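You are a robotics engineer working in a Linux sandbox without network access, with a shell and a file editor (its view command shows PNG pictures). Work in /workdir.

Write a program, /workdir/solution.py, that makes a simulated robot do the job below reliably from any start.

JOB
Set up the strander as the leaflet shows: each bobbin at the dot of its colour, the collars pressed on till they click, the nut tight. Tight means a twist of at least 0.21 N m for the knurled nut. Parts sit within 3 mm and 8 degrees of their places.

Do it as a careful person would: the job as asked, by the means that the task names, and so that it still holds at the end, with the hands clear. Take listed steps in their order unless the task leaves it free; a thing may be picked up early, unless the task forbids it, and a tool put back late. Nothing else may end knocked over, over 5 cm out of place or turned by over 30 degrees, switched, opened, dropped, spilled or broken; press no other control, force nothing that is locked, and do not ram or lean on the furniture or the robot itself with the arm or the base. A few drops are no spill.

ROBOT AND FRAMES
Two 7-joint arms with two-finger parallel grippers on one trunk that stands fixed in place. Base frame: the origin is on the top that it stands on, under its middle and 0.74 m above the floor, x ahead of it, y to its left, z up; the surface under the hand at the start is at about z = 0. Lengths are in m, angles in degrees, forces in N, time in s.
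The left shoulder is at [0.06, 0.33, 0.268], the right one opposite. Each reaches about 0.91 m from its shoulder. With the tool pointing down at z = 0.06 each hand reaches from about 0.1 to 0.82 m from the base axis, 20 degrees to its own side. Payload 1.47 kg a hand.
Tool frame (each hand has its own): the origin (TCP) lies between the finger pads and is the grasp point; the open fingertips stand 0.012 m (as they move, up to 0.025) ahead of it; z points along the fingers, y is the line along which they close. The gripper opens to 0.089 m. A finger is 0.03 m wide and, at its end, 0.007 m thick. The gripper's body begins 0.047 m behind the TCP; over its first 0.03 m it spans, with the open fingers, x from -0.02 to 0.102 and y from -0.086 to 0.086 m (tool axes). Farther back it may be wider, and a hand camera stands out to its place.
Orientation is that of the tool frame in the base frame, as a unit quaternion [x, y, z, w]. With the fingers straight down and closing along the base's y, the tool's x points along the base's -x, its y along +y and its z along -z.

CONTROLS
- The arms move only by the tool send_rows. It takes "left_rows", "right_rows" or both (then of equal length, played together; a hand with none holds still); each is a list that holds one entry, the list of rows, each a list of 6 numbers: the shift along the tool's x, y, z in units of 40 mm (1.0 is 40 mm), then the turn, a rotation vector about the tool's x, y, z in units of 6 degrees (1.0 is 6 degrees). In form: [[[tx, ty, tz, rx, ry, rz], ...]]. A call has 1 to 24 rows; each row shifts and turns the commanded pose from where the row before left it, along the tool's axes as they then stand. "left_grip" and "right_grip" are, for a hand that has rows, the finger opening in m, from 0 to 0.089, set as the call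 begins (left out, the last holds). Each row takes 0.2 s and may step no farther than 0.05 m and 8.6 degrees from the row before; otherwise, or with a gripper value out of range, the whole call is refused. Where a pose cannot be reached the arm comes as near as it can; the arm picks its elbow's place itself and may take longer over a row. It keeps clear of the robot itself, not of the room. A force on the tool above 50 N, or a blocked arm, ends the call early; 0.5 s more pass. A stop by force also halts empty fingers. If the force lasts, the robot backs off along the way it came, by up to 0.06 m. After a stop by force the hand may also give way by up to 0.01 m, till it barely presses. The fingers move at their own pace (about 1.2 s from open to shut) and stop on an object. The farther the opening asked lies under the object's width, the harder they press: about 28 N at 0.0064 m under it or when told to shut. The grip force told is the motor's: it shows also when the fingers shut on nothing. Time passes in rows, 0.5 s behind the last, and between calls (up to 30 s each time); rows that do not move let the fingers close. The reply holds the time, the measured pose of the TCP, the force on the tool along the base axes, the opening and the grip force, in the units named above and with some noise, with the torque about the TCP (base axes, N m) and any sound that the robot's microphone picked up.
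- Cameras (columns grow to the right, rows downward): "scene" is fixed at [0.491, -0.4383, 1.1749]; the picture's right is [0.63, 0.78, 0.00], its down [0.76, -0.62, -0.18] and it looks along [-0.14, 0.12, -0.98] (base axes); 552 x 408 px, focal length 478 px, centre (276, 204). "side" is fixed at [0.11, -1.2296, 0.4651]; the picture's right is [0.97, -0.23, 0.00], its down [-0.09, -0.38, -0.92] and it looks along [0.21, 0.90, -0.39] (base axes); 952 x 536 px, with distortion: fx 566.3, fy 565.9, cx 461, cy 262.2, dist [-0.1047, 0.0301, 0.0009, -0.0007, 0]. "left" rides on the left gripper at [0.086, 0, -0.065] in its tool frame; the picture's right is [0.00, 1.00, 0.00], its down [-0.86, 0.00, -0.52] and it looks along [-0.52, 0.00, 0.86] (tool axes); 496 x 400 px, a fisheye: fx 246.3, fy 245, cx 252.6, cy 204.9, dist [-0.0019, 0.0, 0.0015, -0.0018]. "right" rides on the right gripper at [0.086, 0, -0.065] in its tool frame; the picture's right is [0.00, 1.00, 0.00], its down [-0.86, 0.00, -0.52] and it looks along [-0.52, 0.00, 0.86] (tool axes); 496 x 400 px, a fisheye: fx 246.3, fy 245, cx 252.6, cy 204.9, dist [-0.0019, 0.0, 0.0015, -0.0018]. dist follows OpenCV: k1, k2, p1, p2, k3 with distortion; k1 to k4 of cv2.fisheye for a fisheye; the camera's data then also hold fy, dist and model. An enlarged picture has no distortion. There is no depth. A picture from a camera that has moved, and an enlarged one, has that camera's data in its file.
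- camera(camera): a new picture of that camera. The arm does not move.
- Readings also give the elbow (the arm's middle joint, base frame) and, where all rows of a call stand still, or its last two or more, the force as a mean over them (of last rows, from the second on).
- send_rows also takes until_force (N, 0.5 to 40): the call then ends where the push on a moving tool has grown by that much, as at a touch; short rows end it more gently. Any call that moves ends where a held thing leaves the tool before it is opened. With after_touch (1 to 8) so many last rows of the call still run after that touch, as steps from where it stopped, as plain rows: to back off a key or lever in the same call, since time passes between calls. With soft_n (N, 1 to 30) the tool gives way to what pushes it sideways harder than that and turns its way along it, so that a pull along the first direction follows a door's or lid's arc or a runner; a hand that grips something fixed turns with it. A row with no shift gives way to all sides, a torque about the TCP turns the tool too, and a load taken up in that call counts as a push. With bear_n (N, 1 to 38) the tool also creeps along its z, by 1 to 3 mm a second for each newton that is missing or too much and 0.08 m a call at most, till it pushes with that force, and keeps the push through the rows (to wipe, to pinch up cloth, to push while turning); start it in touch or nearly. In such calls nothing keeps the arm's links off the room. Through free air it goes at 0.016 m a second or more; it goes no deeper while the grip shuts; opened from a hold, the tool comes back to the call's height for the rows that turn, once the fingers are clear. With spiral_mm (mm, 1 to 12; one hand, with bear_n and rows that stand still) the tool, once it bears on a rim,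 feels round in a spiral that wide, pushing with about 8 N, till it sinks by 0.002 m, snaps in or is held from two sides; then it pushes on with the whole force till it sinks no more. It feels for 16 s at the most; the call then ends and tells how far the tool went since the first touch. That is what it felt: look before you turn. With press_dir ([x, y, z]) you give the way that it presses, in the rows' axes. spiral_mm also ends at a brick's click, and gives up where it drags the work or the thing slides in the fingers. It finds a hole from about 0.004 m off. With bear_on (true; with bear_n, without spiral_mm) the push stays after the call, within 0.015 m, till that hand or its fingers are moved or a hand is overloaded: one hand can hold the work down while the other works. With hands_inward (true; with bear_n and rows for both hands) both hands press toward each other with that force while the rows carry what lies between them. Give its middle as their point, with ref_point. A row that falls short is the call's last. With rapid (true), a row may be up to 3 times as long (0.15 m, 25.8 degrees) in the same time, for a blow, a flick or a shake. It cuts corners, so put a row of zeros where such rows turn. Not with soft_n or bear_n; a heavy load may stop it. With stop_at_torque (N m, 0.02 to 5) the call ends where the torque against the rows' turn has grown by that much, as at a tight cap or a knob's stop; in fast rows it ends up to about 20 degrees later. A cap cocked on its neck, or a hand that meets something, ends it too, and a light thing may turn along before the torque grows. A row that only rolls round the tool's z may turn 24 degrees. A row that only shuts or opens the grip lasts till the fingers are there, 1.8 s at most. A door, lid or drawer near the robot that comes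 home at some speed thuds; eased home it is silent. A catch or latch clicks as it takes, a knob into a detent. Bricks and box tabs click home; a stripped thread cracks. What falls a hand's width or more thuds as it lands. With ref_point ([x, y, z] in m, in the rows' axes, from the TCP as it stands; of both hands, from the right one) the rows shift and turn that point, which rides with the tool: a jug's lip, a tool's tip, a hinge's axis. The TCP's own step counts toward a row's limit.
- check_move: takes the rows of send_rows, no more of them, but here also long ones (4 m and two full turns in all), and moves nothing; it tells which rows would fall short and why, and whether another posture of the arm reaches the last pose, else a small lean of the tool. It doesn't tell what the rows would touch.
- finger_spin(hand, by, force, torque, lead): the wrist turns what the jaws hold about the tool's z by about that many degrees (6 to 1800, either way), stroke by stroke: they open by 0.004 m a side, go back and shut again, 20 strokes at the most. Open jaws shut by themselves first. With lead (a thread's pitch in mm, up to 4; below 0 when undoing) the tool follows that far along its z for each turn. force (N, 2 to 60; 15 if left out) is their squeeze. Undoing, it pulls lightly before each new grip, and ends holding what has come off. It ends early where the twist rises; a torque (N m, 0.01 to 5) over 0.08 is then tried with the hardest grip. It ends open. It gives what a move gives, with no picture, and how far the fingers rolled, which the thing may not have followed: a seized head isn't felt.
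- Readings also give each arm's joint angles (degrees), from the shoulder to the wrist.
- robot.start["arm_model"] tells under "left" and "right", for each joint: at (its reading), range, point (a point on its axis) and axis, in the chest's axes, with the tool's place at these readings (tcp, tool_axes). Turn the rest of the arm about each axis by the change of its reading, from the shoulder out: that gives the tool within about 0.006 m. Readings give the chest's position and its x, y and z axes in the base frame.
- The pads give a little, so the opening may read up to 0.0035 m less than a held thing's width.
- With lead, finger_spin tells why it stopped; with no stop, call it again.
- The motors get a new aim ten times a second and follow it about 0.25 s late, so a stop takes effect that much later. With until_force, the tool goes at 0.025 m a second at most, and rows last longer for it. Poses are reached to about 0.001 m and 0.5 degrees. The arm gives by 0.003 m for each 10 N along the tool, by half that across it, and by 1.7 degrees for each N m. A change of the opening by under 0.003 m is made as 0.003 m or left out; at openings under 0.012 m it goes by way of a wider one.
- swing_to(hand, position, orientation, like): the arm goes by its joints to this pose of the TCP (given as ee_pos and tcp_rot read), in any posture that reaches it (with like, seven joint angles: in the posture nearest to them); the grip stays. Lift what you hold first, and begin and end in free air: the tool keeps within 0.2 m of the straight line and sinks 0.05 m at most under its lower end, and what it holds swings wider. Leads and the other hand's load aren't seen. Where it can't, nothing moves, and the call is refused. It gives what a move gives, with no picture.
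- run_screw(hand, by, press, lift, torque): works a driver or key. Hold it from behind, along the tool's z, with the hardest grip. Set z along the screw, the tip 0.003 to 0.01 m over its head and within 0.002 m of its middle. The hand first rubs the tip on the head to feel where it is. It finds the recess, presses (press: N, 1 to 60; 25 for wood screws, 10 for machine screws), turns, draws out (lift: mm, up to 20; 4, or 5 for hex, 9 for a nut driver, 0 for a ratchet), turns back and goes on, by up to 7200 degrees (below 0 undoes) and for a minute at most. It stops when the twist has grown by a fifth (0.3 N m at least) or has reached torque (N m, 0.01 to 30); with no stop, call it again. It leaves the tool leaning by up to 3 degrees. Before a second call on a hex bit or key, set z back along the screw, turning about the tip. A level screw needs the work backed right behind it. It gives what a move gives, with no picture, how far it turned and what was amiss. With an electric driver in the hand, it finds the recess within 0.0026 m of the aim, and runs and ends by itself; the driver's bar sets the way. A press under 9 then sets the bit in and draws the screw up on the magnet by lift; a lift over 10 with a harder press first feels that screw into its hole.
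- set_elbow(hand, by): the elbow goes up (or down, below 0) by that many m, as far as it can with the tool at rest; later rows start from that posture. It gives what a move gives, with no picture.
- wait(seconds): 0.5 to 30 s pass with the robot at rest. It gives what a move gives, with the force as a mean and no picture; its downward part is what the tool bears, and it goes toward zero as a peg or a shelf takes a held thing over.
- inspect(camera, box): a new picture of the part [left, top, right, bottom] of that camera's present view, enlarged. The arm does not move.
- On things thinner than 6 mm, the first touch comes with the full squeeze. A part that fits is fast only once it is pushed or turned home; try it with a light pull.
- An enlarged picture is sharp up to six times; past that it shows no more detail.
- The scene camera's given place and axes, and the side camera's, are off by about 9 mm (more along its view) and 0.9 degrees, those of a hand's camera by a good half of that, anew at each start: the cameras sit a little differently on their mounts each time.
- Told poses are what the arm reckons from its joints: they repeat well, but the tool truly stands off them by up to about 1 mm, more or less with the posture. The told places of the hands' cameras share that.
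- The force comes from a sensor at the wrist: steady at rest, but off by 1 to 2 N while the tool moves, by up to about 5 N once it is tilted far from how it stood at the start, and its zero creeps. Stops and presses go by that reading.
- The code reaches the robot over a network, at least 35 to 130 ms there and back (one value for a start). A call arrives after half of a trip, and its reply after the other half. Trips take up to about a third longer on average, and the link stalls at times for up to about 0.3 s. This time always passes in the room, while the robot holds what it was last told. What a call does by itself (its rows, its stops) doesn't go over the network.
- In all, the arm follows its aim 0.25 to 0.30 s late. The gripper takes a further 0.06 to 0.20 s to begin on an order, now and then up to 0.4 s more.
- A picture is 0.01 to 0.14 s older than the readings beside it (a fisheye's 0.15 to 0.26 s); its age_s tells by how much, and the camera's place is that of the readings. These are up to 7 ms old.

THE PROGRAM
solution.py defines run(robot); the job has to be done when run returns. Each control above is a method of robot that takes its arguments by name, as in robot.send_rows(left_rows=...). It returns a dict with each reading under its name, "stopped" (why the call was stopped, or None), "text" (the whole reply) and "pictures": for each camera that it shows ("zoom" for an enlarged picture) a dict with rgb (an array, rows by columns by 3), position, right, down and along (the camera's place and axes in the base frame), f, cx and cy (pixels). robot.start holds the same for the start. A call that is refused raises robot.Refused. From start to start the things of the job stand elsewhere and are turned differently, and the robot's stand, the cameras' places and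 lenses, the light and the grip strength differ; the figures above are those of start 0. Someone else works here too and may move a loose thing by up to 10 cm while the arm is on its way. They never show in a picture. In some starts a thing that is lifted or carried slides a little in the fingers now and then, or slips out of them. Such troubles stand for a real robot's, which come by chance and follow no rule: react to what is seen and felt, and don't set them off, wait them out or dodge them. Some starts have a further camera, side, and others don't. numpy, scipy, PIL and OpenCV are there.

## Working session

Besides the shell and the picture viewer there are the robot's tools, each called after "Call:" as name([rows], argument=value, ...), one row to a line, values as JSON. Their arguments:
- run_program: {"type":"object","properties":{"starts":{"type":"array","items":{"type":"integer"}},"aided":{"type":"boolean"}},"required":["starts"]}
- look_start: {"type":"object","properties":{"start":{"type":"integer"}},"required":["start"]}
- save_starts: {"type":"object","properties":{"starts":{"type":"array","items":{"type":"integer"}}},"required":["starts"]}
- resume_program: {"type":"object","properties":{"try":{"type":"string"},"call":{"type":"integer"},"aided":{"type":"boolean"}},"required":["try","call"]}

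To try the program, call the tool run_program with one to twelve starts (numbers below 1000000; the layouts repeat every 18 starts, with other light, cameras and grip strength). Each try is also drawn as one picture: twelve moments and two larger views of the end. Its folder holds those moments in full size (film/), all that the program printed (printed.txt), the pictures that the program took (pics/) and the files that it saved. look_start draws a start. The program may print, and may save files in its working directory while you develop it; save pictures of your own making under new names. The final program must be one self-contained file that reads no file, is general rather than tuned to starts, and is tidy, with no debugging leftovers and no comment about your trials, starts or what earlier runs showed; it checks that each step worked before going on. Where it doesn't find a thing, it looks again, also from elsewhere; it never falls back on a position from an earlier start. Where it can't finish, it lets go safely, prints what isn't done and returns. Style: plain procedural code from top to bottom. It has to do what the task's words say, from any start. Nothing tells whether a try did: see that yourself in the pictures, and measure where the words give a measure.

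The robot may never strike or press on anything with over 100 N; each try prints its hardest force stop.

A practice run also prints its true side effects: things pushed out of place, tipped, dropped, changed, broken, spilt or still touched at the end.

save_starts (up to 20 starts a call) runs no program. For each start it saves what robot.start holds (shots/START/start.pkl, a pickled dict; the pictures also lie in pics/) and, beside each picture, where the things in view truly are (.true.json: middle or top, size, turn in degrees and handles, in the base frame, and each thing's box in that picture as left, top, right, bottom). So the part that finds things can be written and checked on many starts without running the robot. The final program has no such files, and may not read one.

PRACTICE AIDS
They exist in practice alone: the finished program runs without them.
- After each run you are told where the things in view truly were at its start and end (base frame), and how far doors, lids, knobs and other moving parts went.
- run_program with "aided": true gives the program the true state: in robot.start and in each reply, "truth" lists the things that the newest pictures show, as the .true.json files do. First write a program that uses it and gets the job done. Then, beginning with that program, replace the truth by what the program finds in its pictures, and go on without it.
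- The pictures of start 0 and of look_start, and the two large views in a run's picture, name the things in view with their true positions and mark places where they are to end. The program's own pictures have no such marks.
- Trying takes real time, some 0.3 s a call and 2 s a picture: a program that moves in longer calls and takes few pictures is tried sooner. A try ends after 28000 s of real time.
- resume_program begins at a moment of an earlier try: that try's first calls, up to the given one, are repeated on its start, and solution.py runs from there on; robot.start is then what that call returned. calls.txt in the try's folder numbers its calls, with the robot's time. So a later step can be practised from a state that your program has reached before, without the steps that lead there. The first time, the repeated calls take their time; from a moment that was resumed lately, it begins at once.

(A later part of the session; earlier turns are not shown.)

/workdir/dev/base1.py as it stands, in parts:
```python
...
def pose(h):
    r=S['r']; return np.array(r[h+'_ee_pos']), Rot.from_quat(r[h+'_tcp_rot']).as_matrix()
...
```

```bash
cd /workdir; cat > dev/seg.sh <<'E'
#!/bin/bash
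# seg.sh run t0 t1 [width]
awk -v a=$2 -v b=$3 '$1>=a && $1<=b' $(ls -d /workdir/runs/$1*|head -1)/trace.txt | grep -vE "NOT IN|park" | sed -E "s/  +/ /g; s/np.float64//g; s/array//g; s/\[ /[/g; s/ \]/]/g; s/, /,/g; s/the force on the tool changed by as much.*/TOUCH/; s/stopped in row/row/; s/; the commanded pose.*//; s/,'press_dir': \[[^]]*\]//; s/true-believed \(tool\)//" | { [ -z "$J" ] && sed -E "s/ J \[[^]]*\]//" || cat; } | cut -c1-${4:-190}
E
chmod +x dev/seg.sh; for r in 019_start0 019_start13 019_start17 016_start2; do for t in $(grep "send_.*left the tool" runs/$r/trace.txt | awk '{print $1}'); do echo "== $r"; dev/seg.sh $r $(echo "$t-4"|bc) $(echo "$t+0.05"|bc) | grep -v SETBACK | tail -4; done; done; t=$(grep "SETBACK in mount" runs/019_start5/trace.txt | awk '{print $1}'); J=1 dev/seg.sh 019_start5 $(echo "$t-12"|bc) $t 260
```

```text
== 019_start0
== 019_start13
== 019_start13
== 019_start17
== 019_start17
== 016_start2
 215.5 send_ l 1 [0.1818 0.3302 0.2056 0.1146 0.0002] F [0.0,-0.2,0.0] w 0.0888 J [-6,-86,4,170,3,96,-5] ["left hand out of reach,approached as far as the arm can: row 1 (row 1: the arm woul
 215.5 SETBACK in look_at the left hand falls short
 215.5 SETBACK in mount the left hand falls short
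 216.4 send_ l 1 [0.1818 0.3303 0.2055 0.1141 0.1141] F [0.0,-0.2,0.1] w 0.0888 J [-6,-86,3,170,3,96,-5] 
 216.4 recover 
 216.4 ---- state 3 yellow bobbin
 216.4 plan ('yellow bobbin',([0.4115,0.353 ,0.]),'left','cost 0.7',([0.,0.]),'to',([0.3676,-0.0256,0.04]))
 217.9 send_ l 2 [0.1812 0.3302 0.2599 0.1142 0.1142] F [0.0,-0.5,-0.2] w 0.0888 J [-6,-80,2,160,3,100,-5] 
 221.0 send_ l 12 [0.3955 0.3528 0.197 0.1149 -0.1149] F [-0.1,-0.3,-0.3] w 0.0888 J [-9,-24,5,146,3,59,-6] 
 221.8 send_ l 1 [0.3956 0.3516 0.1958 -0.0003 0.1146] F [-0.1,-0.3,-0.2] w 0.0888 J [-9,-24,5,146,3,58,-6] 
 222.9 picture 20 camera left
 222.9 look_at (([0.4115,0.353 ,0.]),14)
 222.9 plan ('yellow bobbin',([0.4117,0.3533,0.]),'left','cost 0.7',([30.,0.]),'to',([0.3676,-0.0256,0.04]))
 225.5 send_ l 1 {'left_grip': 0.062} [0.3956 0.3517 0.1958 0.1142 0.1142] F [0.1,-0.2,-0.2] w 0.0621 J [-9,-24,5,146,3,58,-6] 
 227.4 send_ l 6 [0.4118 0.3518 0.1238 29.7959 0.1331] F [0.0,-0.4,-0.1] w 0.0621 J [-14,-14,10,150,4,43,23] 
 228.3 send_ l 1 [0.4116 0.3523 0.1051 29.9076 -0.1183] F [-0.2,-0.3,0.1] w 0.0621 J [-14,-11,10,151,4,40,23] 
 229.4 picture 21 inspect left
 229.4 measure ('yellow bobbin',([-0.8,-0.3,0.]),(0.0),0.97)
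 230.5 send_ l 1 [0.4105 0.3521 0.1057 29.9071 0.022] F [0.0,-0.4,0.3] w 0.0621 J [-14,-11,10,151,4,40,23] 
 231.4 send_ l 1 [0.4118 0.3523 0.1056 29.907 0.2215] F [0.0,-0.5,0.2] w 0.0621 J [-14,-11,11,151,3,40,24] 
 232.2 send_ l 1 [0.4108 0.3529 0.1054 29.9067 -0.1623] F [0.1,-0.3,-0.1] w 0.0621 J [-14,-11,11,151,3,40,24] 
 235.8 send_ l 14 {'until_force': 6} [0.4103 0.3528 0.0406 29.9067 -0.1623] F [0.2,-0.5,-0.2] w 0.0621 J [-14,1,11,153,-1,27,27] 
 237.5 send_ l 1 {'left_grip': 0.044} [0.4103 0.3527 0.0407 29.9068 -0.1919] F [0.4,-0.7,0.0] w 0.0513 J [-14,0,11,153,0,27,27] 
 238.7 send_ l 2 [0.4104 0.3529 0.1052 29.9064 -0.273] F [0.1,-0.1,-2.1] w 0.0513 J [-14,-11,10,151,3,40,24] 
 238.7 take ('yellow bobbin',([-0.0005,-0.0004,0.0407,29.9068,-0.1919]))
 239.8 send_ l 1 [0.4103 0.3529 0.1133 29.9068 -0.1919] F [-0.3,-0.3,-1.7] w 0.0513 J [-14,-12,10,150,3,42,24] 
 242.6 send_ l 11 [0.439 0.1807 0.1375 22.9568 -0.3369] F [0.1,-0.3,-2.0] w 0.0513 J [-2,-5,24,138,3,47,42] 
 245.5 send_ l 11 [0.3668 -0.0258 0.1695 14.9466 -0.4547] F [0.2,-0.3,-1.9] w 0.0513 J [13,5,37,122,-3,54,67] 
 246.3 send_ l 1 [0.3668 -0.0254 0.167 15.0603 -0.4546] F [0.3,-0.3,-1.9] w 0.0513 J [13,5,37,122,-4,54,67] 
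 247.4 picture 22 inspect left
 247.4 check_grip ('yellow bobbin',([-0.3,-0.1,-0.5,0.]),1.0,[('',([0.6,0.1,-0.7]),0)])
 248.6 send_ l 1 [0.3668 -0.0255 0.1672 15.0603 -0.4546] F [0.3,-0.4,-1.9] w 0.0513 J [13,5,37,122,-4,54,67] 
 249.4 send_ l 1 [0.3662 -0.0253 0.1515 15.0598 -0.4396] F [-0.1,-0.3,-2.2] w 0.0513 J [13,7,37,124,-5,51,68] 
 250.3 send_ l 1 [0.3677 -0.0263 0.151 15.0603 -0.4546] F [-0.1,-0.4,-2.1] w 0.0513 J [13,7,37,123,-5,51,68] 
 251.1 send_ l 1 [0.3674 -0.0262 0.1514 14.5911 0.] F [0.1,-0.3,-2.0] w 0.0513 J [13,7,37,124,-5,51,68] 
 252.0 send_ l 1 [0.3664 -0.0253 0.1513 15.0607 -0.0601] F [0.2,-0.2,-1.8] w 0.0513 J [13,6,37,124,-4,50,68] 
 257.4 send_ l 24 {'until_force': 5,'soft_n': 2} [0.3674 -0.0262 0.0804 15.0606 0.03] F [-0.4,0.1,2.3] w 0.0513 J [16,16,34,127,-13,41,74] 
 258.4 send_ l 1 {'until_force': 5,'soft_n': 2} [0.3673 -0.026 0.0805 15.0604 -0.0986] F [1.7,-1.7,-1.5] w 0.0513 J [16,16,34,127,-13,41,74] ["row 1 (left hand): TOUCH
 258.4 lower -0.4 mm
 259.6 send_ l 1 {'left_grip': 0.062} [0.3673 -0.026 0.0805 15.0604 -0.0986] F [0.1,-0.1,0.1] w 0.0621 J [16,16,34,127,-13,41,74] bash: bc: command not found
bash: bc: command not found
bash: bc: command not found
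bash: bc: command not found
bash: bc: command not found
bash: bc: command not found
bash: bc: command not found
bash: bc: command not found
bash: bc: command not found
bash: bc: command not found
bash: bc: command not found
bash: bc: command not found
bash: bc: command not found
```

```bash
cd /workdir && wc -l src/*.py && cat src/a_head.py src/b_see.py
```

```text
  142 src/a_head.py
  172 src/b_see.py
  228 src/c_room.py
  269 src/d_plan.py
  121 src/e_learn.py
  428 src/f_work.py
 1360 total
"""Set up the strander: bobbins, collars, lay plate, knurled nut, die bridge, closing die.

The hand cameras are calibrated on the strander's dots. Parts are found by colour and measured by
their outlines, on the bench, in the fingers and on their seats. Grasps and paths are chosen on a
height map of the bench.

Lengths are in m, angles in degrees. A stance is [x, y, z, heading, lean] of the tool: heading is
the bearing of its camera side, lean tips the fingers toward that side. A frame is (origin, axes).
"""
import contextlib
import copy
import itertools
from types import SimpleNamespace

import cv2
import numpy as np
from scipy.optimize import least_squares, linear_sum_assignment
from scipy.spatial.transform import Rotation

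HANDS = ("left", "right")
UP = np.array([0.0, 0.0, 1.0])
STILL = [0.0] * 6

# The arms
UPPER_ARM, FOREARM, WRIST_OFFSET, TOOL_LENGTH = 0.2977, 0.351, 0.076, 0.247
SHORTEST_SPAN, LONGEST_SPAN, WIDEST_TWIST = 0.11, 0.643, 155
CAMERA_AT = np.array([0.086, 0.0, -0.065])
SIDEWAYS_GIVE, PARKED_RADIUS = 0.0002, 0.145
CARRY_Z, PARK_Z, BULGES = 0.062, 0.36, (0, -0.05, 0.05, -0.1, 0.1, -0.2, 0.2)
LEANS, STEEPEST_SEATING, RELAY_PRICE = (-42, -30, -20, -10, 0, 10, 20, 30, 42, 55), 20, 4

# Views of the dots, as the wrist's twist, distance, slant from the tool's axis and shift sideways
CALIBRATION_VIEWS = ((0, 0.36, 15, 0), (70, 0.24, 0, 0.09), (140, 0.2, 25, 0), (60, 0.33, 35, -0.08),
                     (-60, 0.3, 32, 0.08), (-135, 0.2, 22, 0), (-60, 0.24, 0, -0.09))

# The height maps
MAP_STEP, MAP_CELLS, MARGINS = 0.002, 1200, (0.002, 0.006, 0.02)

# The strander and the leaflet
DISC_RADIUS, DISC_Z, DOT_RING, SPINDLE_RING, POST_OFFSET = 0.12, 0.038, 0.046, 0.0875, 0.138
BOARD_WIDTH, BOARD_RUN, BOARD_RISE, BOARD_FOOT = 0.42, 0.149, 0.26, 0.185
THREAD_PITCH_MM, THREAD_TRAVEL, NUT_TORQUE = 1.25, 0.0075, 0.32

# The parts. width: between the pads; tips: fingertips over the part's foot; entry and seat: the
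# foot's height where it meets the strander and where it rests; rims: (radius, height) of the
# circles seen from above; skirt: the same for the circle at the foot.
KINDS = {
    "bobbin": SimpleNamespace(radius=0.026, height=0.050, width=0.052, tips=0.018, entry=0.105, seat=0.040,
                              symmetry=24, rims=[(0.0133, 0.05), (0.0233, 0.05)], skirt=(0.026, 0.0)),
    "collar": SimpleNamespace(radius=0.012, height=0.016, width=0.024, tips=0.004, entry=0.105, seat=0.091,
                              symmetry=24, rims=[(0.0047, 0.016), (0.011, 0.016), (0.012, 0.015)], skirt=(0.012, 0.0)),
    "plate": SimpleNamespace(radius=0.046, height=0.018, width=0.029, tips=0.008, entry=0.163, seat=0.125,
                             symmetry=6, rims=[(0.015, 0.018), (0.046, 0.005)], skirt=(0.046, 0.0)),
    "nut": SimpleNamespace(radius=0.014, height=0.021, width=0.028, tips=0.007, entry=0.163, seat=0.1505,
                           symmetry=24, rims=[(0.0046, 0.021), (0.0131, 0.021), (0.014, 0.02)], skirt=(0.012, 0.0)),
    "bridge": SimpleNamespace(radius=0.021, height=0.015, width=0.042, tips=0.003, entry=0.207, seat=0.185,
                              symmetry=2, rims=[(0.01235, 0.015)], skirt=(0.021, 0.0)),
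    "die": SimpleNamespace(radius=0.012, height=0.021, width=0.024, tips=0.011, entry=0.200, seat=0.192,
                           symmetry=24, rims=[(0.0059, 0.0205), (0.0107, 0.021), (0.012, 0.0195)], skirt=(0.012, 0.0)),
}
BRIDGE_HALF_LENGTH, EYELET_RING = 0.15, 0.036

# Colours in a picture that is balanced on the bench's wood
COLOURS = {
    "wood": (160, 120, 75), "black": (52, 49, 44), "grey": (147, 133, 116), "paper": (228, 212, 188),
    "base": (30, 95, 135), "collar": (211, 102, 44), "plate": (163, 37, 33), "nut": (142, 107, 43),
    "bridge": (219, 154, 35), "red": (178, 51, 47), "blue": (58, 82, 143), "yellow": (228, 173, 40),
    "green": (62, 134, 69), "brown": (114, 72, 51), "white": (232, 215, 191),
}
BOBBIN_COLOURS = ("red", "blue", "yellow", "green", "brown", "white")

job = SimpleNamespace()


class Setback(Exception):
    """A step did not work out."""


# ---------------------------------------------------------------- geometry

def wrap(angle, period=360):
    return (angle + period / 2) % period - period / 2


def bearing(vector):
    return np.degrees(np.arctan2(vector[..., 1], vector[..., 0]))


def level(angle):
    """Level unit vectors at these bearings."""
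    angle = np.radians(angle)
    return np.stack([np.cos(angle), np.sin(angle), np.zeros_like(angle)], -1)


def yawed(angle):
    """Upright axes whose x has this bearing."""
    x = level(angle)
    return np.stack([x, np.cross(UP, x), np.broadcast_to(UP, x.shape)], -1)


def tool_axes(heading, lean):
    ahead, lean = level(heading), np.radians(lean)[..., None]
    x = ahead * np.cos(lean) + UP * np.sin(lean)
    z = ahead * np.sin(lean) - UP * np.cos(lean)
    return np.stack([x, np.cross(z, x), z], -1)


def frame_of(stance):
    return stance[..., :3], tool_axes(stance[..., 3], stance[..., 4])


def stance_of(frame):
    position, axes = frame
    lean = np.degrees(np.arctan2(axes[2, 0], -axes[2, 2]))
    return np.r_[position, bearing(axes[:, 1]) + 90, lean]


def placed(points, frame):
    """Points given in a frame, or in each of many, in the base frame."""
    origin, axes = frame
    return origin[..., None, :] + points @ np.swapaxes(axes, -1, -2)


def length(vectors):
    return np.linalg.norm(vectors, axis=-1)


def square_to(axis, vector):
    """The unit vector along the part of a vector that is square to a unit axis."""
    vector = vector - axis * (axis * vector).sum(-1, keepdims=True)
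    return vector / length(vector)[..., None]


def apart(a, b):
    """Level distance."""
    return length(np.asarray(a)[..., :2] - np.asarray(b)[..., :2])


def grid(*ranges):
    return np.stack(np.meshgrid(*ranges, indexing="ij"), -1).reshape(-1, len(ranges)).astype(float)


# ---------------------------------------------------------------- pictures

def as_view(camera, picture):
    """A picture with its colours balanced and its camera's place corrected."""
    u, _, vt = np.linalg.svd(np.column_stack([picture["right"], picture["down"], picture["along"]]))
    view = SimpleNamespace(
        camera=camera, told=(np.asarray(picture["position"], float), u @ vt),
        focal=np.array([picture["f"], picture.get("fy", picture["f"])]),
        centre=np.array([picture["cx"], picture["cy"]]),
        fisheye=picture["dist"] if picture.get("model") == "fisheye" else None,
        image=np.asarray(picture["rgb"], np.float32) * job.gain.get(camera, np.float32(1)))
    return mounted(view, job.mount.get(camera, np.zeros(6)))


def mounted(view, mount):
    position, axes = view.told
    view.position = position + axes @ mount[:3]
    view.axes = axes @ Rotation.from_rotvec(mount[3:]).as_matrix()
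    return view


def project(view, points):
    rays = (points - view.position) @ view.axes
    if view.fisheye is None:
        scale = 1 / np.maximum(rays[..., 2], 1e-4)
    else:
        off_axis = np.hypot(rays[..., 0], rays[..., 1]) + 1e-9
        angle = np.arctan2(off_axis, rays[..., 2])
        bent = angle * np.polyval([*view.fisheye[::-1], 1], np.minimum(angle, 1.3) ** 2)
        scale = bent / off_axis
    return view.centre + view.focal * rays[..., :2] * scale[..., None]


def sample(image, pixels):
    pixels = pixels.astype(np.float32)
    return cv2.remap(image, pixels[..., 0], pixels[..., 1], cv2.INTER_LINEAR, borderMode=cv2.BORDER_REPLICATE)


def in_sight(view, points, pixels):
    """Which points lie in the picture and, for a hand camera, clear of its fingers and rim."""
    rows, columns = view.image.shape[:2]
    inside = (pixels > 1).all(-1) & (pixels < (columns - 2, rows - 2)).all(-1)
    if view.camera in HANDS:
        rays = (points - view.position) @ view.axes
        inside &= (rays[..., 1] < 0.13 * rays[..., 2]) & (rays[..., 2] > 0.55 * length(rays))
    return inside


def flatten(view, centre, z, half, step):
    """The level plane at this height as the view shows it: image, points and what is in sight."""
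    ticks = np.arange(-half, half + step / 2, step)
    points = np.stack(np.broadcast_arrays(centre[0] + ticks, centre[1] + ticks[:, None], z), -1)
    pixels = project(view, points)
    return sample(view.image, pixels), points, in_sight(view, points, pixels)


def tint(colours):
    """Colours as a point of the colour wheel, which glare leaves alone, and the white that is in them."""
    red, green, blue = np.moveaxis(np.asarray(colours, np.float32), -1, 0)
    return np.stack([red - (green + blue) / 2, 0.866 * (green - blue), np.minimum(np.minimum(red, green), blue)], -1)


def lightness(tints):
    return np.hypot(tints[..., 0], tints[..., 1]) + tints[..., 2]


def likeness(tints, colour, slack=1.0):
    """From 0 to 1, how much each pixel looks like this colour."""
    x, y, white = tint(COLOURS[colour])
    strength = np.hypot(x, y)
    paler = (strength - (tints[..., 0] * x + tints[..., 1] * y) / strength) / (6 + 0.2 * strength)
    off_hue = (tints[..., 1] * x - tints[..., 0] * y) / strength / (3.5 + 0.025 * strength)
    return np.exp(-0.5 * (paler ** 2 + off_hue ** 2 + ((tints[..., 2] - white - 15) / 55) ** 2) / slack ** 2)


def zone_mean(values, zone):
    return cv2.filter2D(values.astype(np.float32), -1, (zone / zone.sum()).astype(np.float32))


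def ring(inner, outer, step):
    ticks = np.arange(-np.ceil(outer / step), np.ceil(outer / step) + 1) * step
    radius = np.hypot(ticks, ticks[:, None])
    return (radius >= inner) & (radius <= outer)


def balance(camera, picture):
    """The gain that gives the bench its usual colour in this camera."""
    image, _, seen = flatten(as_view(camera, picture), (0.3, picture["position"][1] / 2), 0.0, 0.4, 0.008)
    red, green, blue = np.moveaxis(image, -1, 0)
    wood = seen & (red > 1.15 * green) & (green > 1.22 * blue) & (red > 40)
    if wood.sum() < 50:
        raise Setback(f"the {camera} camera does not see the bench")
    return np.float32(COLOURS["wood"] / np.median(image[wood], 0))


def best_guess(score, start, spread, rounds=12):
    """Maximise score(guesses, progress) by drawing guesses ever closer round the best ones."""
    random = np.random.default_rng(0)
    mean, shape = np.array(start, float), np.diag(np.square(spread))
    count = 60 + 12 * np.count_nonzero(spread) ** 2
    for progress in np.linspace(0, 1, rounds):
        guesses = random.multivariate_normal(mean, shape, count * (4 if progress == 0 else 1))
        guesses[0] = mean
        best = guesses[np.argsort(-score(guesses, progress))[:count // 10]]
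        mean = best.mean(0)
        shape = 1.3 * np.cov(best.T) + 0.08 * shape
    return mean


def circle(radius, z, bearings, centre=0.0):
    """Points of a circle, each with its tangent."""
    return np.stack([centre + radius * level(bearings) + z * UP, level(bearings + 90)], 1)


def segment(start, end, count):
    points = np.linspace(start, end, count)
    return np.stack([points, np.broadcast_to((points[-1] - points[0]) / length(points[-1] - points[0]), points.shape)], 1)


def outline(kind, toward):
    """The edges of an upright part that a camera at this bearing in the part's frame sees."""
    shape, around = KINDS[kind], np.arange(0, 360, 7.5)
    edges = [circle(radius, z, around) for radius, z in shape.rims]
    if kind == "bridge":
        flanks = np.r_[np.arange(45, 136, 7.5), np.arange(225, 316, 7.5)]
        edges.append(circle(shape.radius, shape.height, flanks))
        for end, side in itertools.product((-1, 1), (-0.012, 0.012)):
            edges.append(segment((0.022 * end, side, shape.height), (0.14 * end, side, shape.height), 24))
    else:
        edges.append(circle(*shape.skirt, toward + np.arange(-55, 56, 5)))
    if kind == "plate":
        edges += [circle(0.0043, 0.006, around[::4], EYELET_RING * level(angle)) for angle in range(0, 360, 60)]
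    return np.concatenate(edges)


def fit_outline(view, edges, frames_for, start, spread, pull=0.0):
    """The parameters that lay these edges on the picture's, and the share of edges that was found.

    frames_for turns rows of parameters into frames; pull draws the parameters toward start.
    """
    points, tangents = edges[:, 0], edges[:, 1]
    first = frames_for(np.array([start], float))
    pixels = project(view, placed(points, first))[0]
    shown = (pixels > 3).all(-1) & (pixels < np.array(view.image.shape[1::-1]) - 4).all(-1)
    if shown.sum() < 12:
        return np.array(start, float), 0.0
    points, tangents = points[shown], tangents[shown]
    per_metre = view.focal[0] / length(placed(points, first)[0].mean(0) - view.position)
    coarsest = max(1.0, 0.3 * spread[0] * per_metre)

    def contrast(guesses, blur):
        frames = frames_for(guesses)
        on_edge = project(view, placed(points, frames))
        along = project(view, placed(points + 1e-4 * tangents, frames)) - on_edge
        across = along[..., ::-1] * (1, -1) * (blur / length(along))[..., None]
        image = cv2.GaussianBlur(view.image, (0, 0), blur)
        return length(sample(image, on_edge + across) - sample(image, on_edge - across))

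    def score(guesses, progress):
        blur = coarsest ** max(0.0, 1 - 1.4 * progress)
        drift = (((guesses - start) / np.maximum(spread, 1e-6)) ** 2).sum(1)
        return np.log1p(contrast(guesses, blur) / 8).mean(1) - pull * drift

    best = best_guess(score, start, spread)
    return best, float((contrast(best[None], 1.0) > 7).mean())


def upright_frames(guesses):
    """Frames for rows of [x, y, z, yaw]."""
    return guesses[:, :3], yawed(guesses[:, 3])
```

```bash
cd /workdir && cat src/c_room.py
```

```text
# ---------------------------------------------------------------- what stands on the bench

def column(centre, radius, top):
    """An upright body, as its ground plan and its height."""
    return centre[:2] + radius * level(np.arange(0, 360, 10))[:, :2], top


def block(centre, yaw, along, across, top):
    corners = np.array([[along[i], across[j], 0] for i, j in ((0, 0), (1, 0), (1, 1), (0, 1))])
    return centre[:2] + (corners @ yawed(yaw).T)[:, :2], top


def spindle(number):
    return job.strander.centre + SPINDLE_RING * level(job.strander.yaw + 30 + 60 * number)


def part_bodies(part):
    shape, z = KINDS[part.kind], part.foot[2]
    if part.kind == "plate":
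        return [column(part.foot, shape.radius, z + 0.007), column(part.foot, 0.015, z + shape.height)]
    bodies = [column(part.foot, shape.radius, z + shape.height)]
    if part.kind == "bridge":
        ends = (-BRIDGE_HALF_LENGTH, BRIDGE_HALF_LENGTH)
        bodies.append(block(part.foot, part.yaw, ends, (-0.012, 0.012), z + shape.height))
    return bodies


def fixed_bodies():
    """The strander with what is on it, the leaflet, and the robot's feet."""
    centre, yaw = job.strander.centre, job.strander.yaw
    bodies = [block(centre, yaw, (-0.159, 0.159), (-0.069, 0.069), 0.02), column(centre, DISC_RADIUS, DISC_Z),
              column(centre, 0.012, 0.125), column(centre, 0.008, 0.163)]
    bodies += [column(spindle(number), 0.006, 0.105) for number in range(6)]
    bodies += [column(centre + side * POST_OFFSET * level(yaw), 0.008, 0.207) for side in (-1, 1)]
    for part in job.seated:
        bodies += part_bodies(part)
    foot, facing, sides = job.leaflet.foot, job.leaflet.yaw, (-BOARD_WIDTH / 2, BOARD_WIDTH / 2)
    for share in np.arange(0, 1, 1 / 16):
        bodies.append(block(foot, facing, (share * BOARD_RUN - 0.003, BOARD_FOOT), sides, (share + 1 / 16) * BOARD_RISE))
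    for shoulder in job.shoulder.values():
        bodies += [column(shoulder, 0.066, 0.015), column(shoulder, 0.052, 0.33)]
    return bodies + [column(np.zeros(3), 0.052, 0.06), block(np.zeros(3), 0, (-0.12, 0.05), (-0.03, 0.03), 0.12),
                     column(np.array([-0.04, 0]), 0.03, 2.0)]


def hide(seen, view, points, bodies, margin=0.004):
    """Clear in the mask of a flattened view what these bodies cover."""
    corner, step, z = points[0, 0, :2], points[0, 1, 0] - points[0, 0, 0], points[0, 0, 2]
    covered = np.zeros(seen.shape, np.uint8)
    for plan, top in bodies:
        if top > z:
            stretch = (view.position[2] - z) / max(view.position[2] - top, 0.02)
            plan = np.r_[plan, view.position[:2] + (plan - view.position[:2]) * stretch]
        elif top < z - 0.012:
            continue
        cv2.fillConvexPoly(covered, cv2.convexHull(np.int32((plan - corner) / step + 0.5)), 1)
    seen &= cv2.dilate(covered, np.uint8(ring(0, margin, step))) == 0


# ---------------------------------------------------------------- finding things

def strander_in(view):
    """(score, centre, yaw) of the best match for a grey disc between two blue wings."""
    step = 0.004
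    image, points, seen = flatten(view, (0.4, 0.0), 0.03, 0.6, step)
    tints = tint(image)
    grey = zone_mean(likeness(tints, "grey", 1.5) * seen, ring(0, 0.115, step))
    blue = likeness(tints, "base", 2) * seen
    beyond = ring(0.125, 0.18, step)
    offsets = grid(*[(np.arange(len(beyond)) - len(beyond) // 2) * step] * 2)[:, ::-1]
    best = (0.0, None, None)
    for yaw in range(0, 180, 4):
        wings = (np.abs(offsets @ yawed(yaw)[:2, :2]) < (0.16, 0.07)).all(1).reshape(beyond.shape) & beyond
        score = grey * zone_mean(blue, wings)
        if score.max() > best[0]:
            best = (float(score.max()), points.reshape(-1, 3)[score.argmax()] * (1, 1, 0), yaw)
    return best


def dot_places(centre, yaw):
    return centre + DOT_RING * level(yaw + 30 + 60 * np.arange(6)) + DISC_Z * UP


def dots_in(view):
    """The dots that this view shows, as (number, pixel, colour)."""
    around = np.arange(0, 360, 10)
    one_dot = np.concatenate([circle(radius, 0, around) for radius in (0.0102, 0.0114)])
    disc = np.concatenate([circle(0.0105, DISC_Z, around[::2], place * (1, 1, 0)) for place in dot_places(0, 0)]
                          + [circle(DISC_RADIUS, DISC_Z, around)])
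    start = np.r_[job.strander.centre, job.strander.yaw]
    rough, _ = fit_outline(view, disc, upright_frames, start, (0.008, 0.008, 0.004, 2))
    dots = []
    for number, place in enumerate(dot_places(rough[:3], rough[3])):
        fine, share = fit_outline(view, one_dot, upright_frames, np.r_[place, 0], (0.001, 0.001, 0.0005, 0))
        image, _, seen = flatten(view, fine, fine[2], 0.005, 0.001)
        if share > 0.9 and seen.all():
            dots.append((number, project(view, fine[:3]), np.median(image.reshape(-1, 3), 0)))
    return dots


def find_leaflet(views):
    """Fit the leaning board, which stands along one side of the strander, to the paper; tell if it fits."""
    def on_board(sideways, upward):
        return np.array([(share * BOARD_RUN, y, share * BOARD_RISE + 0.003) for y, share in grid(sideways, upward)])

    edge = BOARD_WIDTH / 2
    across, rising = np.linspace(-edge + 0.01, edge - 0.01, 14), np.linspace(0.03, 0.9, 7)
    inside = np.r_[on_board(across, [0.02, 0.06]), on_board([-edge + 0.005, edge - 0.005], rising),
                   on_board(across[1::3], rising[1:])]
    outside = np.r_[on_board([-edge - 0.008, edge + 0.008], rising), grid([-0.008, -0.02], across, [0])]
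    points = np.r_[inside, outside]
    weights = np.r_[np.ones(len(inside)), np.full(len(outside), -1.5)]
    papers = [likeness(tint(view.image), "paper") for view in views]

    def score(guesses, progress):
        places = placed(points, (guesses * (1, 1, 0), yawed(guesses[:, 2])))
        total = 0.0
        for view, paper in zip(views, papers):
            pixels = project(view, places)
            found = sample(cv2.GaussianBlur(paper, (0, 0), 4 - 3 * progress), pixels)
            total = total + ((found - 0.25) * in_sight(view, places, pixels)) @ weights
        return total

    sides = job.strander.yaw + np.array([90, -90])
    guesses = [best_guess(score, np.r_[(job.strander.centre + 0.2 * level(side))[:2], side], (0.04, 0.04, 8))
               for side in sides]
    scores = score(np.array(guesses), 1.0)
    x, y, yaw = guesses[scores.argmax()]
    job.leaflet = SimpleNamespace(foot=np.array([x, y, 0.0]), yaw=yaw)
    job.wall_yaw = sides[scores.argmax()]
    return scores.max() > 8


def note_bench(view):
    """Add the bare wood in this view to the map of the bench."""
    image, points, seen = flatten(view, (0.4, 0.0), 0.0, 1.0, 0.01)
    wood = np.uint8(seen & (likeness(tint(image), "wood", 1.3) > 0.4))
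    job.bench_points = points
    job.bench = job.bench | cv2.morphologyEx(wood, cv2.MORPH_OPEN, np.ones((3, 3), np.uint8))


def wall_body():
    """The wall stands behind the leaflet, where the bench ends."""
    centre, backward = job.strander.centre, level(job.wall_yaw)
    plan, _ = block(job.leaflet.foot, job.leaflet.yaw, (0, BOARD_FOOT), (-BOARD_WIDTH / 2, BOARD_WIDTH / 2), 0)
    behind = ((plan - centre[:2]) @ backward[:2]).max()
    bench = (job.bench_points[job.bench > 0] - centre) @ backward
    while np.count_nonzero(np.abs(bench - behind - 0.015) < 0.005) > 12:
        behind += 0.005
    return block(centre, job.wall_yaw, (behind, 2.0), (-2.0, 2.0), 2.0)


def new_part(kind, foot, yaw=0.0, colour=None):
    return SimpleNamespace(kind=kind, colour=colour, foot=np.array(foot, float), yaw=float(yaw), setbacks=0)


def name_of(part):
    return f"{part.colour} {part.kind}" if part.colour else part.kind


def peaks(score, points, least, spacing):
    """The points where the score is highest in its surroundings, the best first."""
    score = score.copy()
    while score.max() > least:
        point = points.reshape(-1, 3)[score.argmax()]
        score[apart(points, point) < spacing] = 0
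        yield point


def parts_in(view, centre, half):
    """The upright loose parts in a square of the bench, and a test for whether a part would show."""
    step, bodies, found = 0.0015, fixed_bodies(), []
    layers = {}
    for z in (0.05, 0.018):
        image, points, seen = flatten(view, centre, z, half, step)
        hide(seen, view, points, bodies)
        seen &= apart(points, view.position) < 1.25 * (view.position[2] - z)
        layers[z] = (tint(image), points, seen)

    tints, points, seen = layers[0.05]
    core = zone_mean(np.clip((115 - lightness(tints)) / 30, 0, 1) * seen, ring(0, 0.011, step))
    for colour in BOBBIN_COLOURS:
        face = zone_mean(likeness(tints, colour, 1.3) * seen, ring(0.0155, 0.0215, step))
        found += [new_part("bobbin", point * (1, 1, 0), colour=colour) for point in peaks(face * core, points, 0.55, 0.05)]

    tints, points, seen = layers[0.018]
    free = seen.copy()
    hide(free, view, points, [body for part in found for body in part_bodies(part)], 0.002)
    yellow = free & (likeness(tints, "bridge", 1.3) > 0.3)
    light = np.log(lightness(tints) + 10)
    boss = ring(0.014, 0.02, step)
    hole = zone_mean(light, boss) - zone_mean(light, ring(0, 0.01, step))
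    for point in peaks(zone_mean(yellow, boss) ** 2 * np.tanh(hole / 0.2), points, 0.5, 0.16):
        bar = points[yellow & (np.abs(apart(points, point) - 0.06) < 0.03)] - point
        along = level(2 * bearing(bar)).sum(0)
        if length(along) * step ** 2 > 0.0012:
            found.append(new_part("bridge", point * (1, 1, 0), bearing(along) / 2))
    for point in peaks(zone_mean(likeness(tints, "plate", 1.3) * free, ring(0.017, 0.042, step)), points, 0.45, 0.09):
        found.append(new_part("plate", (point + (point - view.position) * 0.013 / view.position[2]) * (1, 1, 0)))
    hide(free, view, points, [body for part in found for body in part_bodies(part)], 0.002)
    wood = zone_mean(likeness(tints, "wood", 2), ring(0.018, 0.026, step))
    for kind, colour, slack, contrast in (("collar", "collar", 1.3, 0.3), ("nut", "nut", 1.0, 0.4), ("die", "grey", 1.3, 1.0)):
        face = ring(0.0065, KINDS[kind].radius - 0.0015, step)
        hole = zone_mean(light, face) - zone_mean(light, ring(0, 0.003, step))
        score = zone_mean(likeness(tints, colour, slack) * free, face)
        score *= np.tanh(hole / contrast) * np.clip(wood / 0.35, 0, 1)
        found += [new_part(kind, point * (1, 1, 0)) for point in peaks(score, points, 0.4, 0.022)]

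    def would_show(part):
        _, points, seen = layers[0.05 if part.kind == "bobbin" else 0.018]
        plan = np.concatenate([plan for plan, _ in part_bodies(part)])
        cells = np.int32((plan - points[0, 0, :2]) / step + 0.5)
        shown = seen if part.kind == "bobbin" else free
        return (cells >= 0).all() and (cells < len(seen)).all() and shown[cells[:, 1], cells[:, 0]].all()

    return found, would_show


def fit_part(view, part, spread):
    """[x, y, z, yaw] of an upright part near where it is expected, and the share of its edges that shows."""
    yaw = part.yaw
    if part.kind == "plate":
        image, points, _ = flatten(view, part.foot, part.foot[2] + 0.006, 0.042, 0.001)
        eyelets = (np.abs(apart(points, part.foot) - EYELET_RING) < 0.005) * np.maximum(tint(image)[..., 2] - 110, 0)
        yaw = bearing((eyelets[..., None] * level(6 * bearing(points - part.foot))).sum((0, 1))) / 6
    edges = outline(part.kind, bearing(view.position - part.foot) - yaw)
    spread = (*spread, {"plate": 2, "bridge": 1}.get(part.kind, 0))
    return fit_outline(view, edges, upright_frames, np.r_[part.foot, yaw], spread)
```

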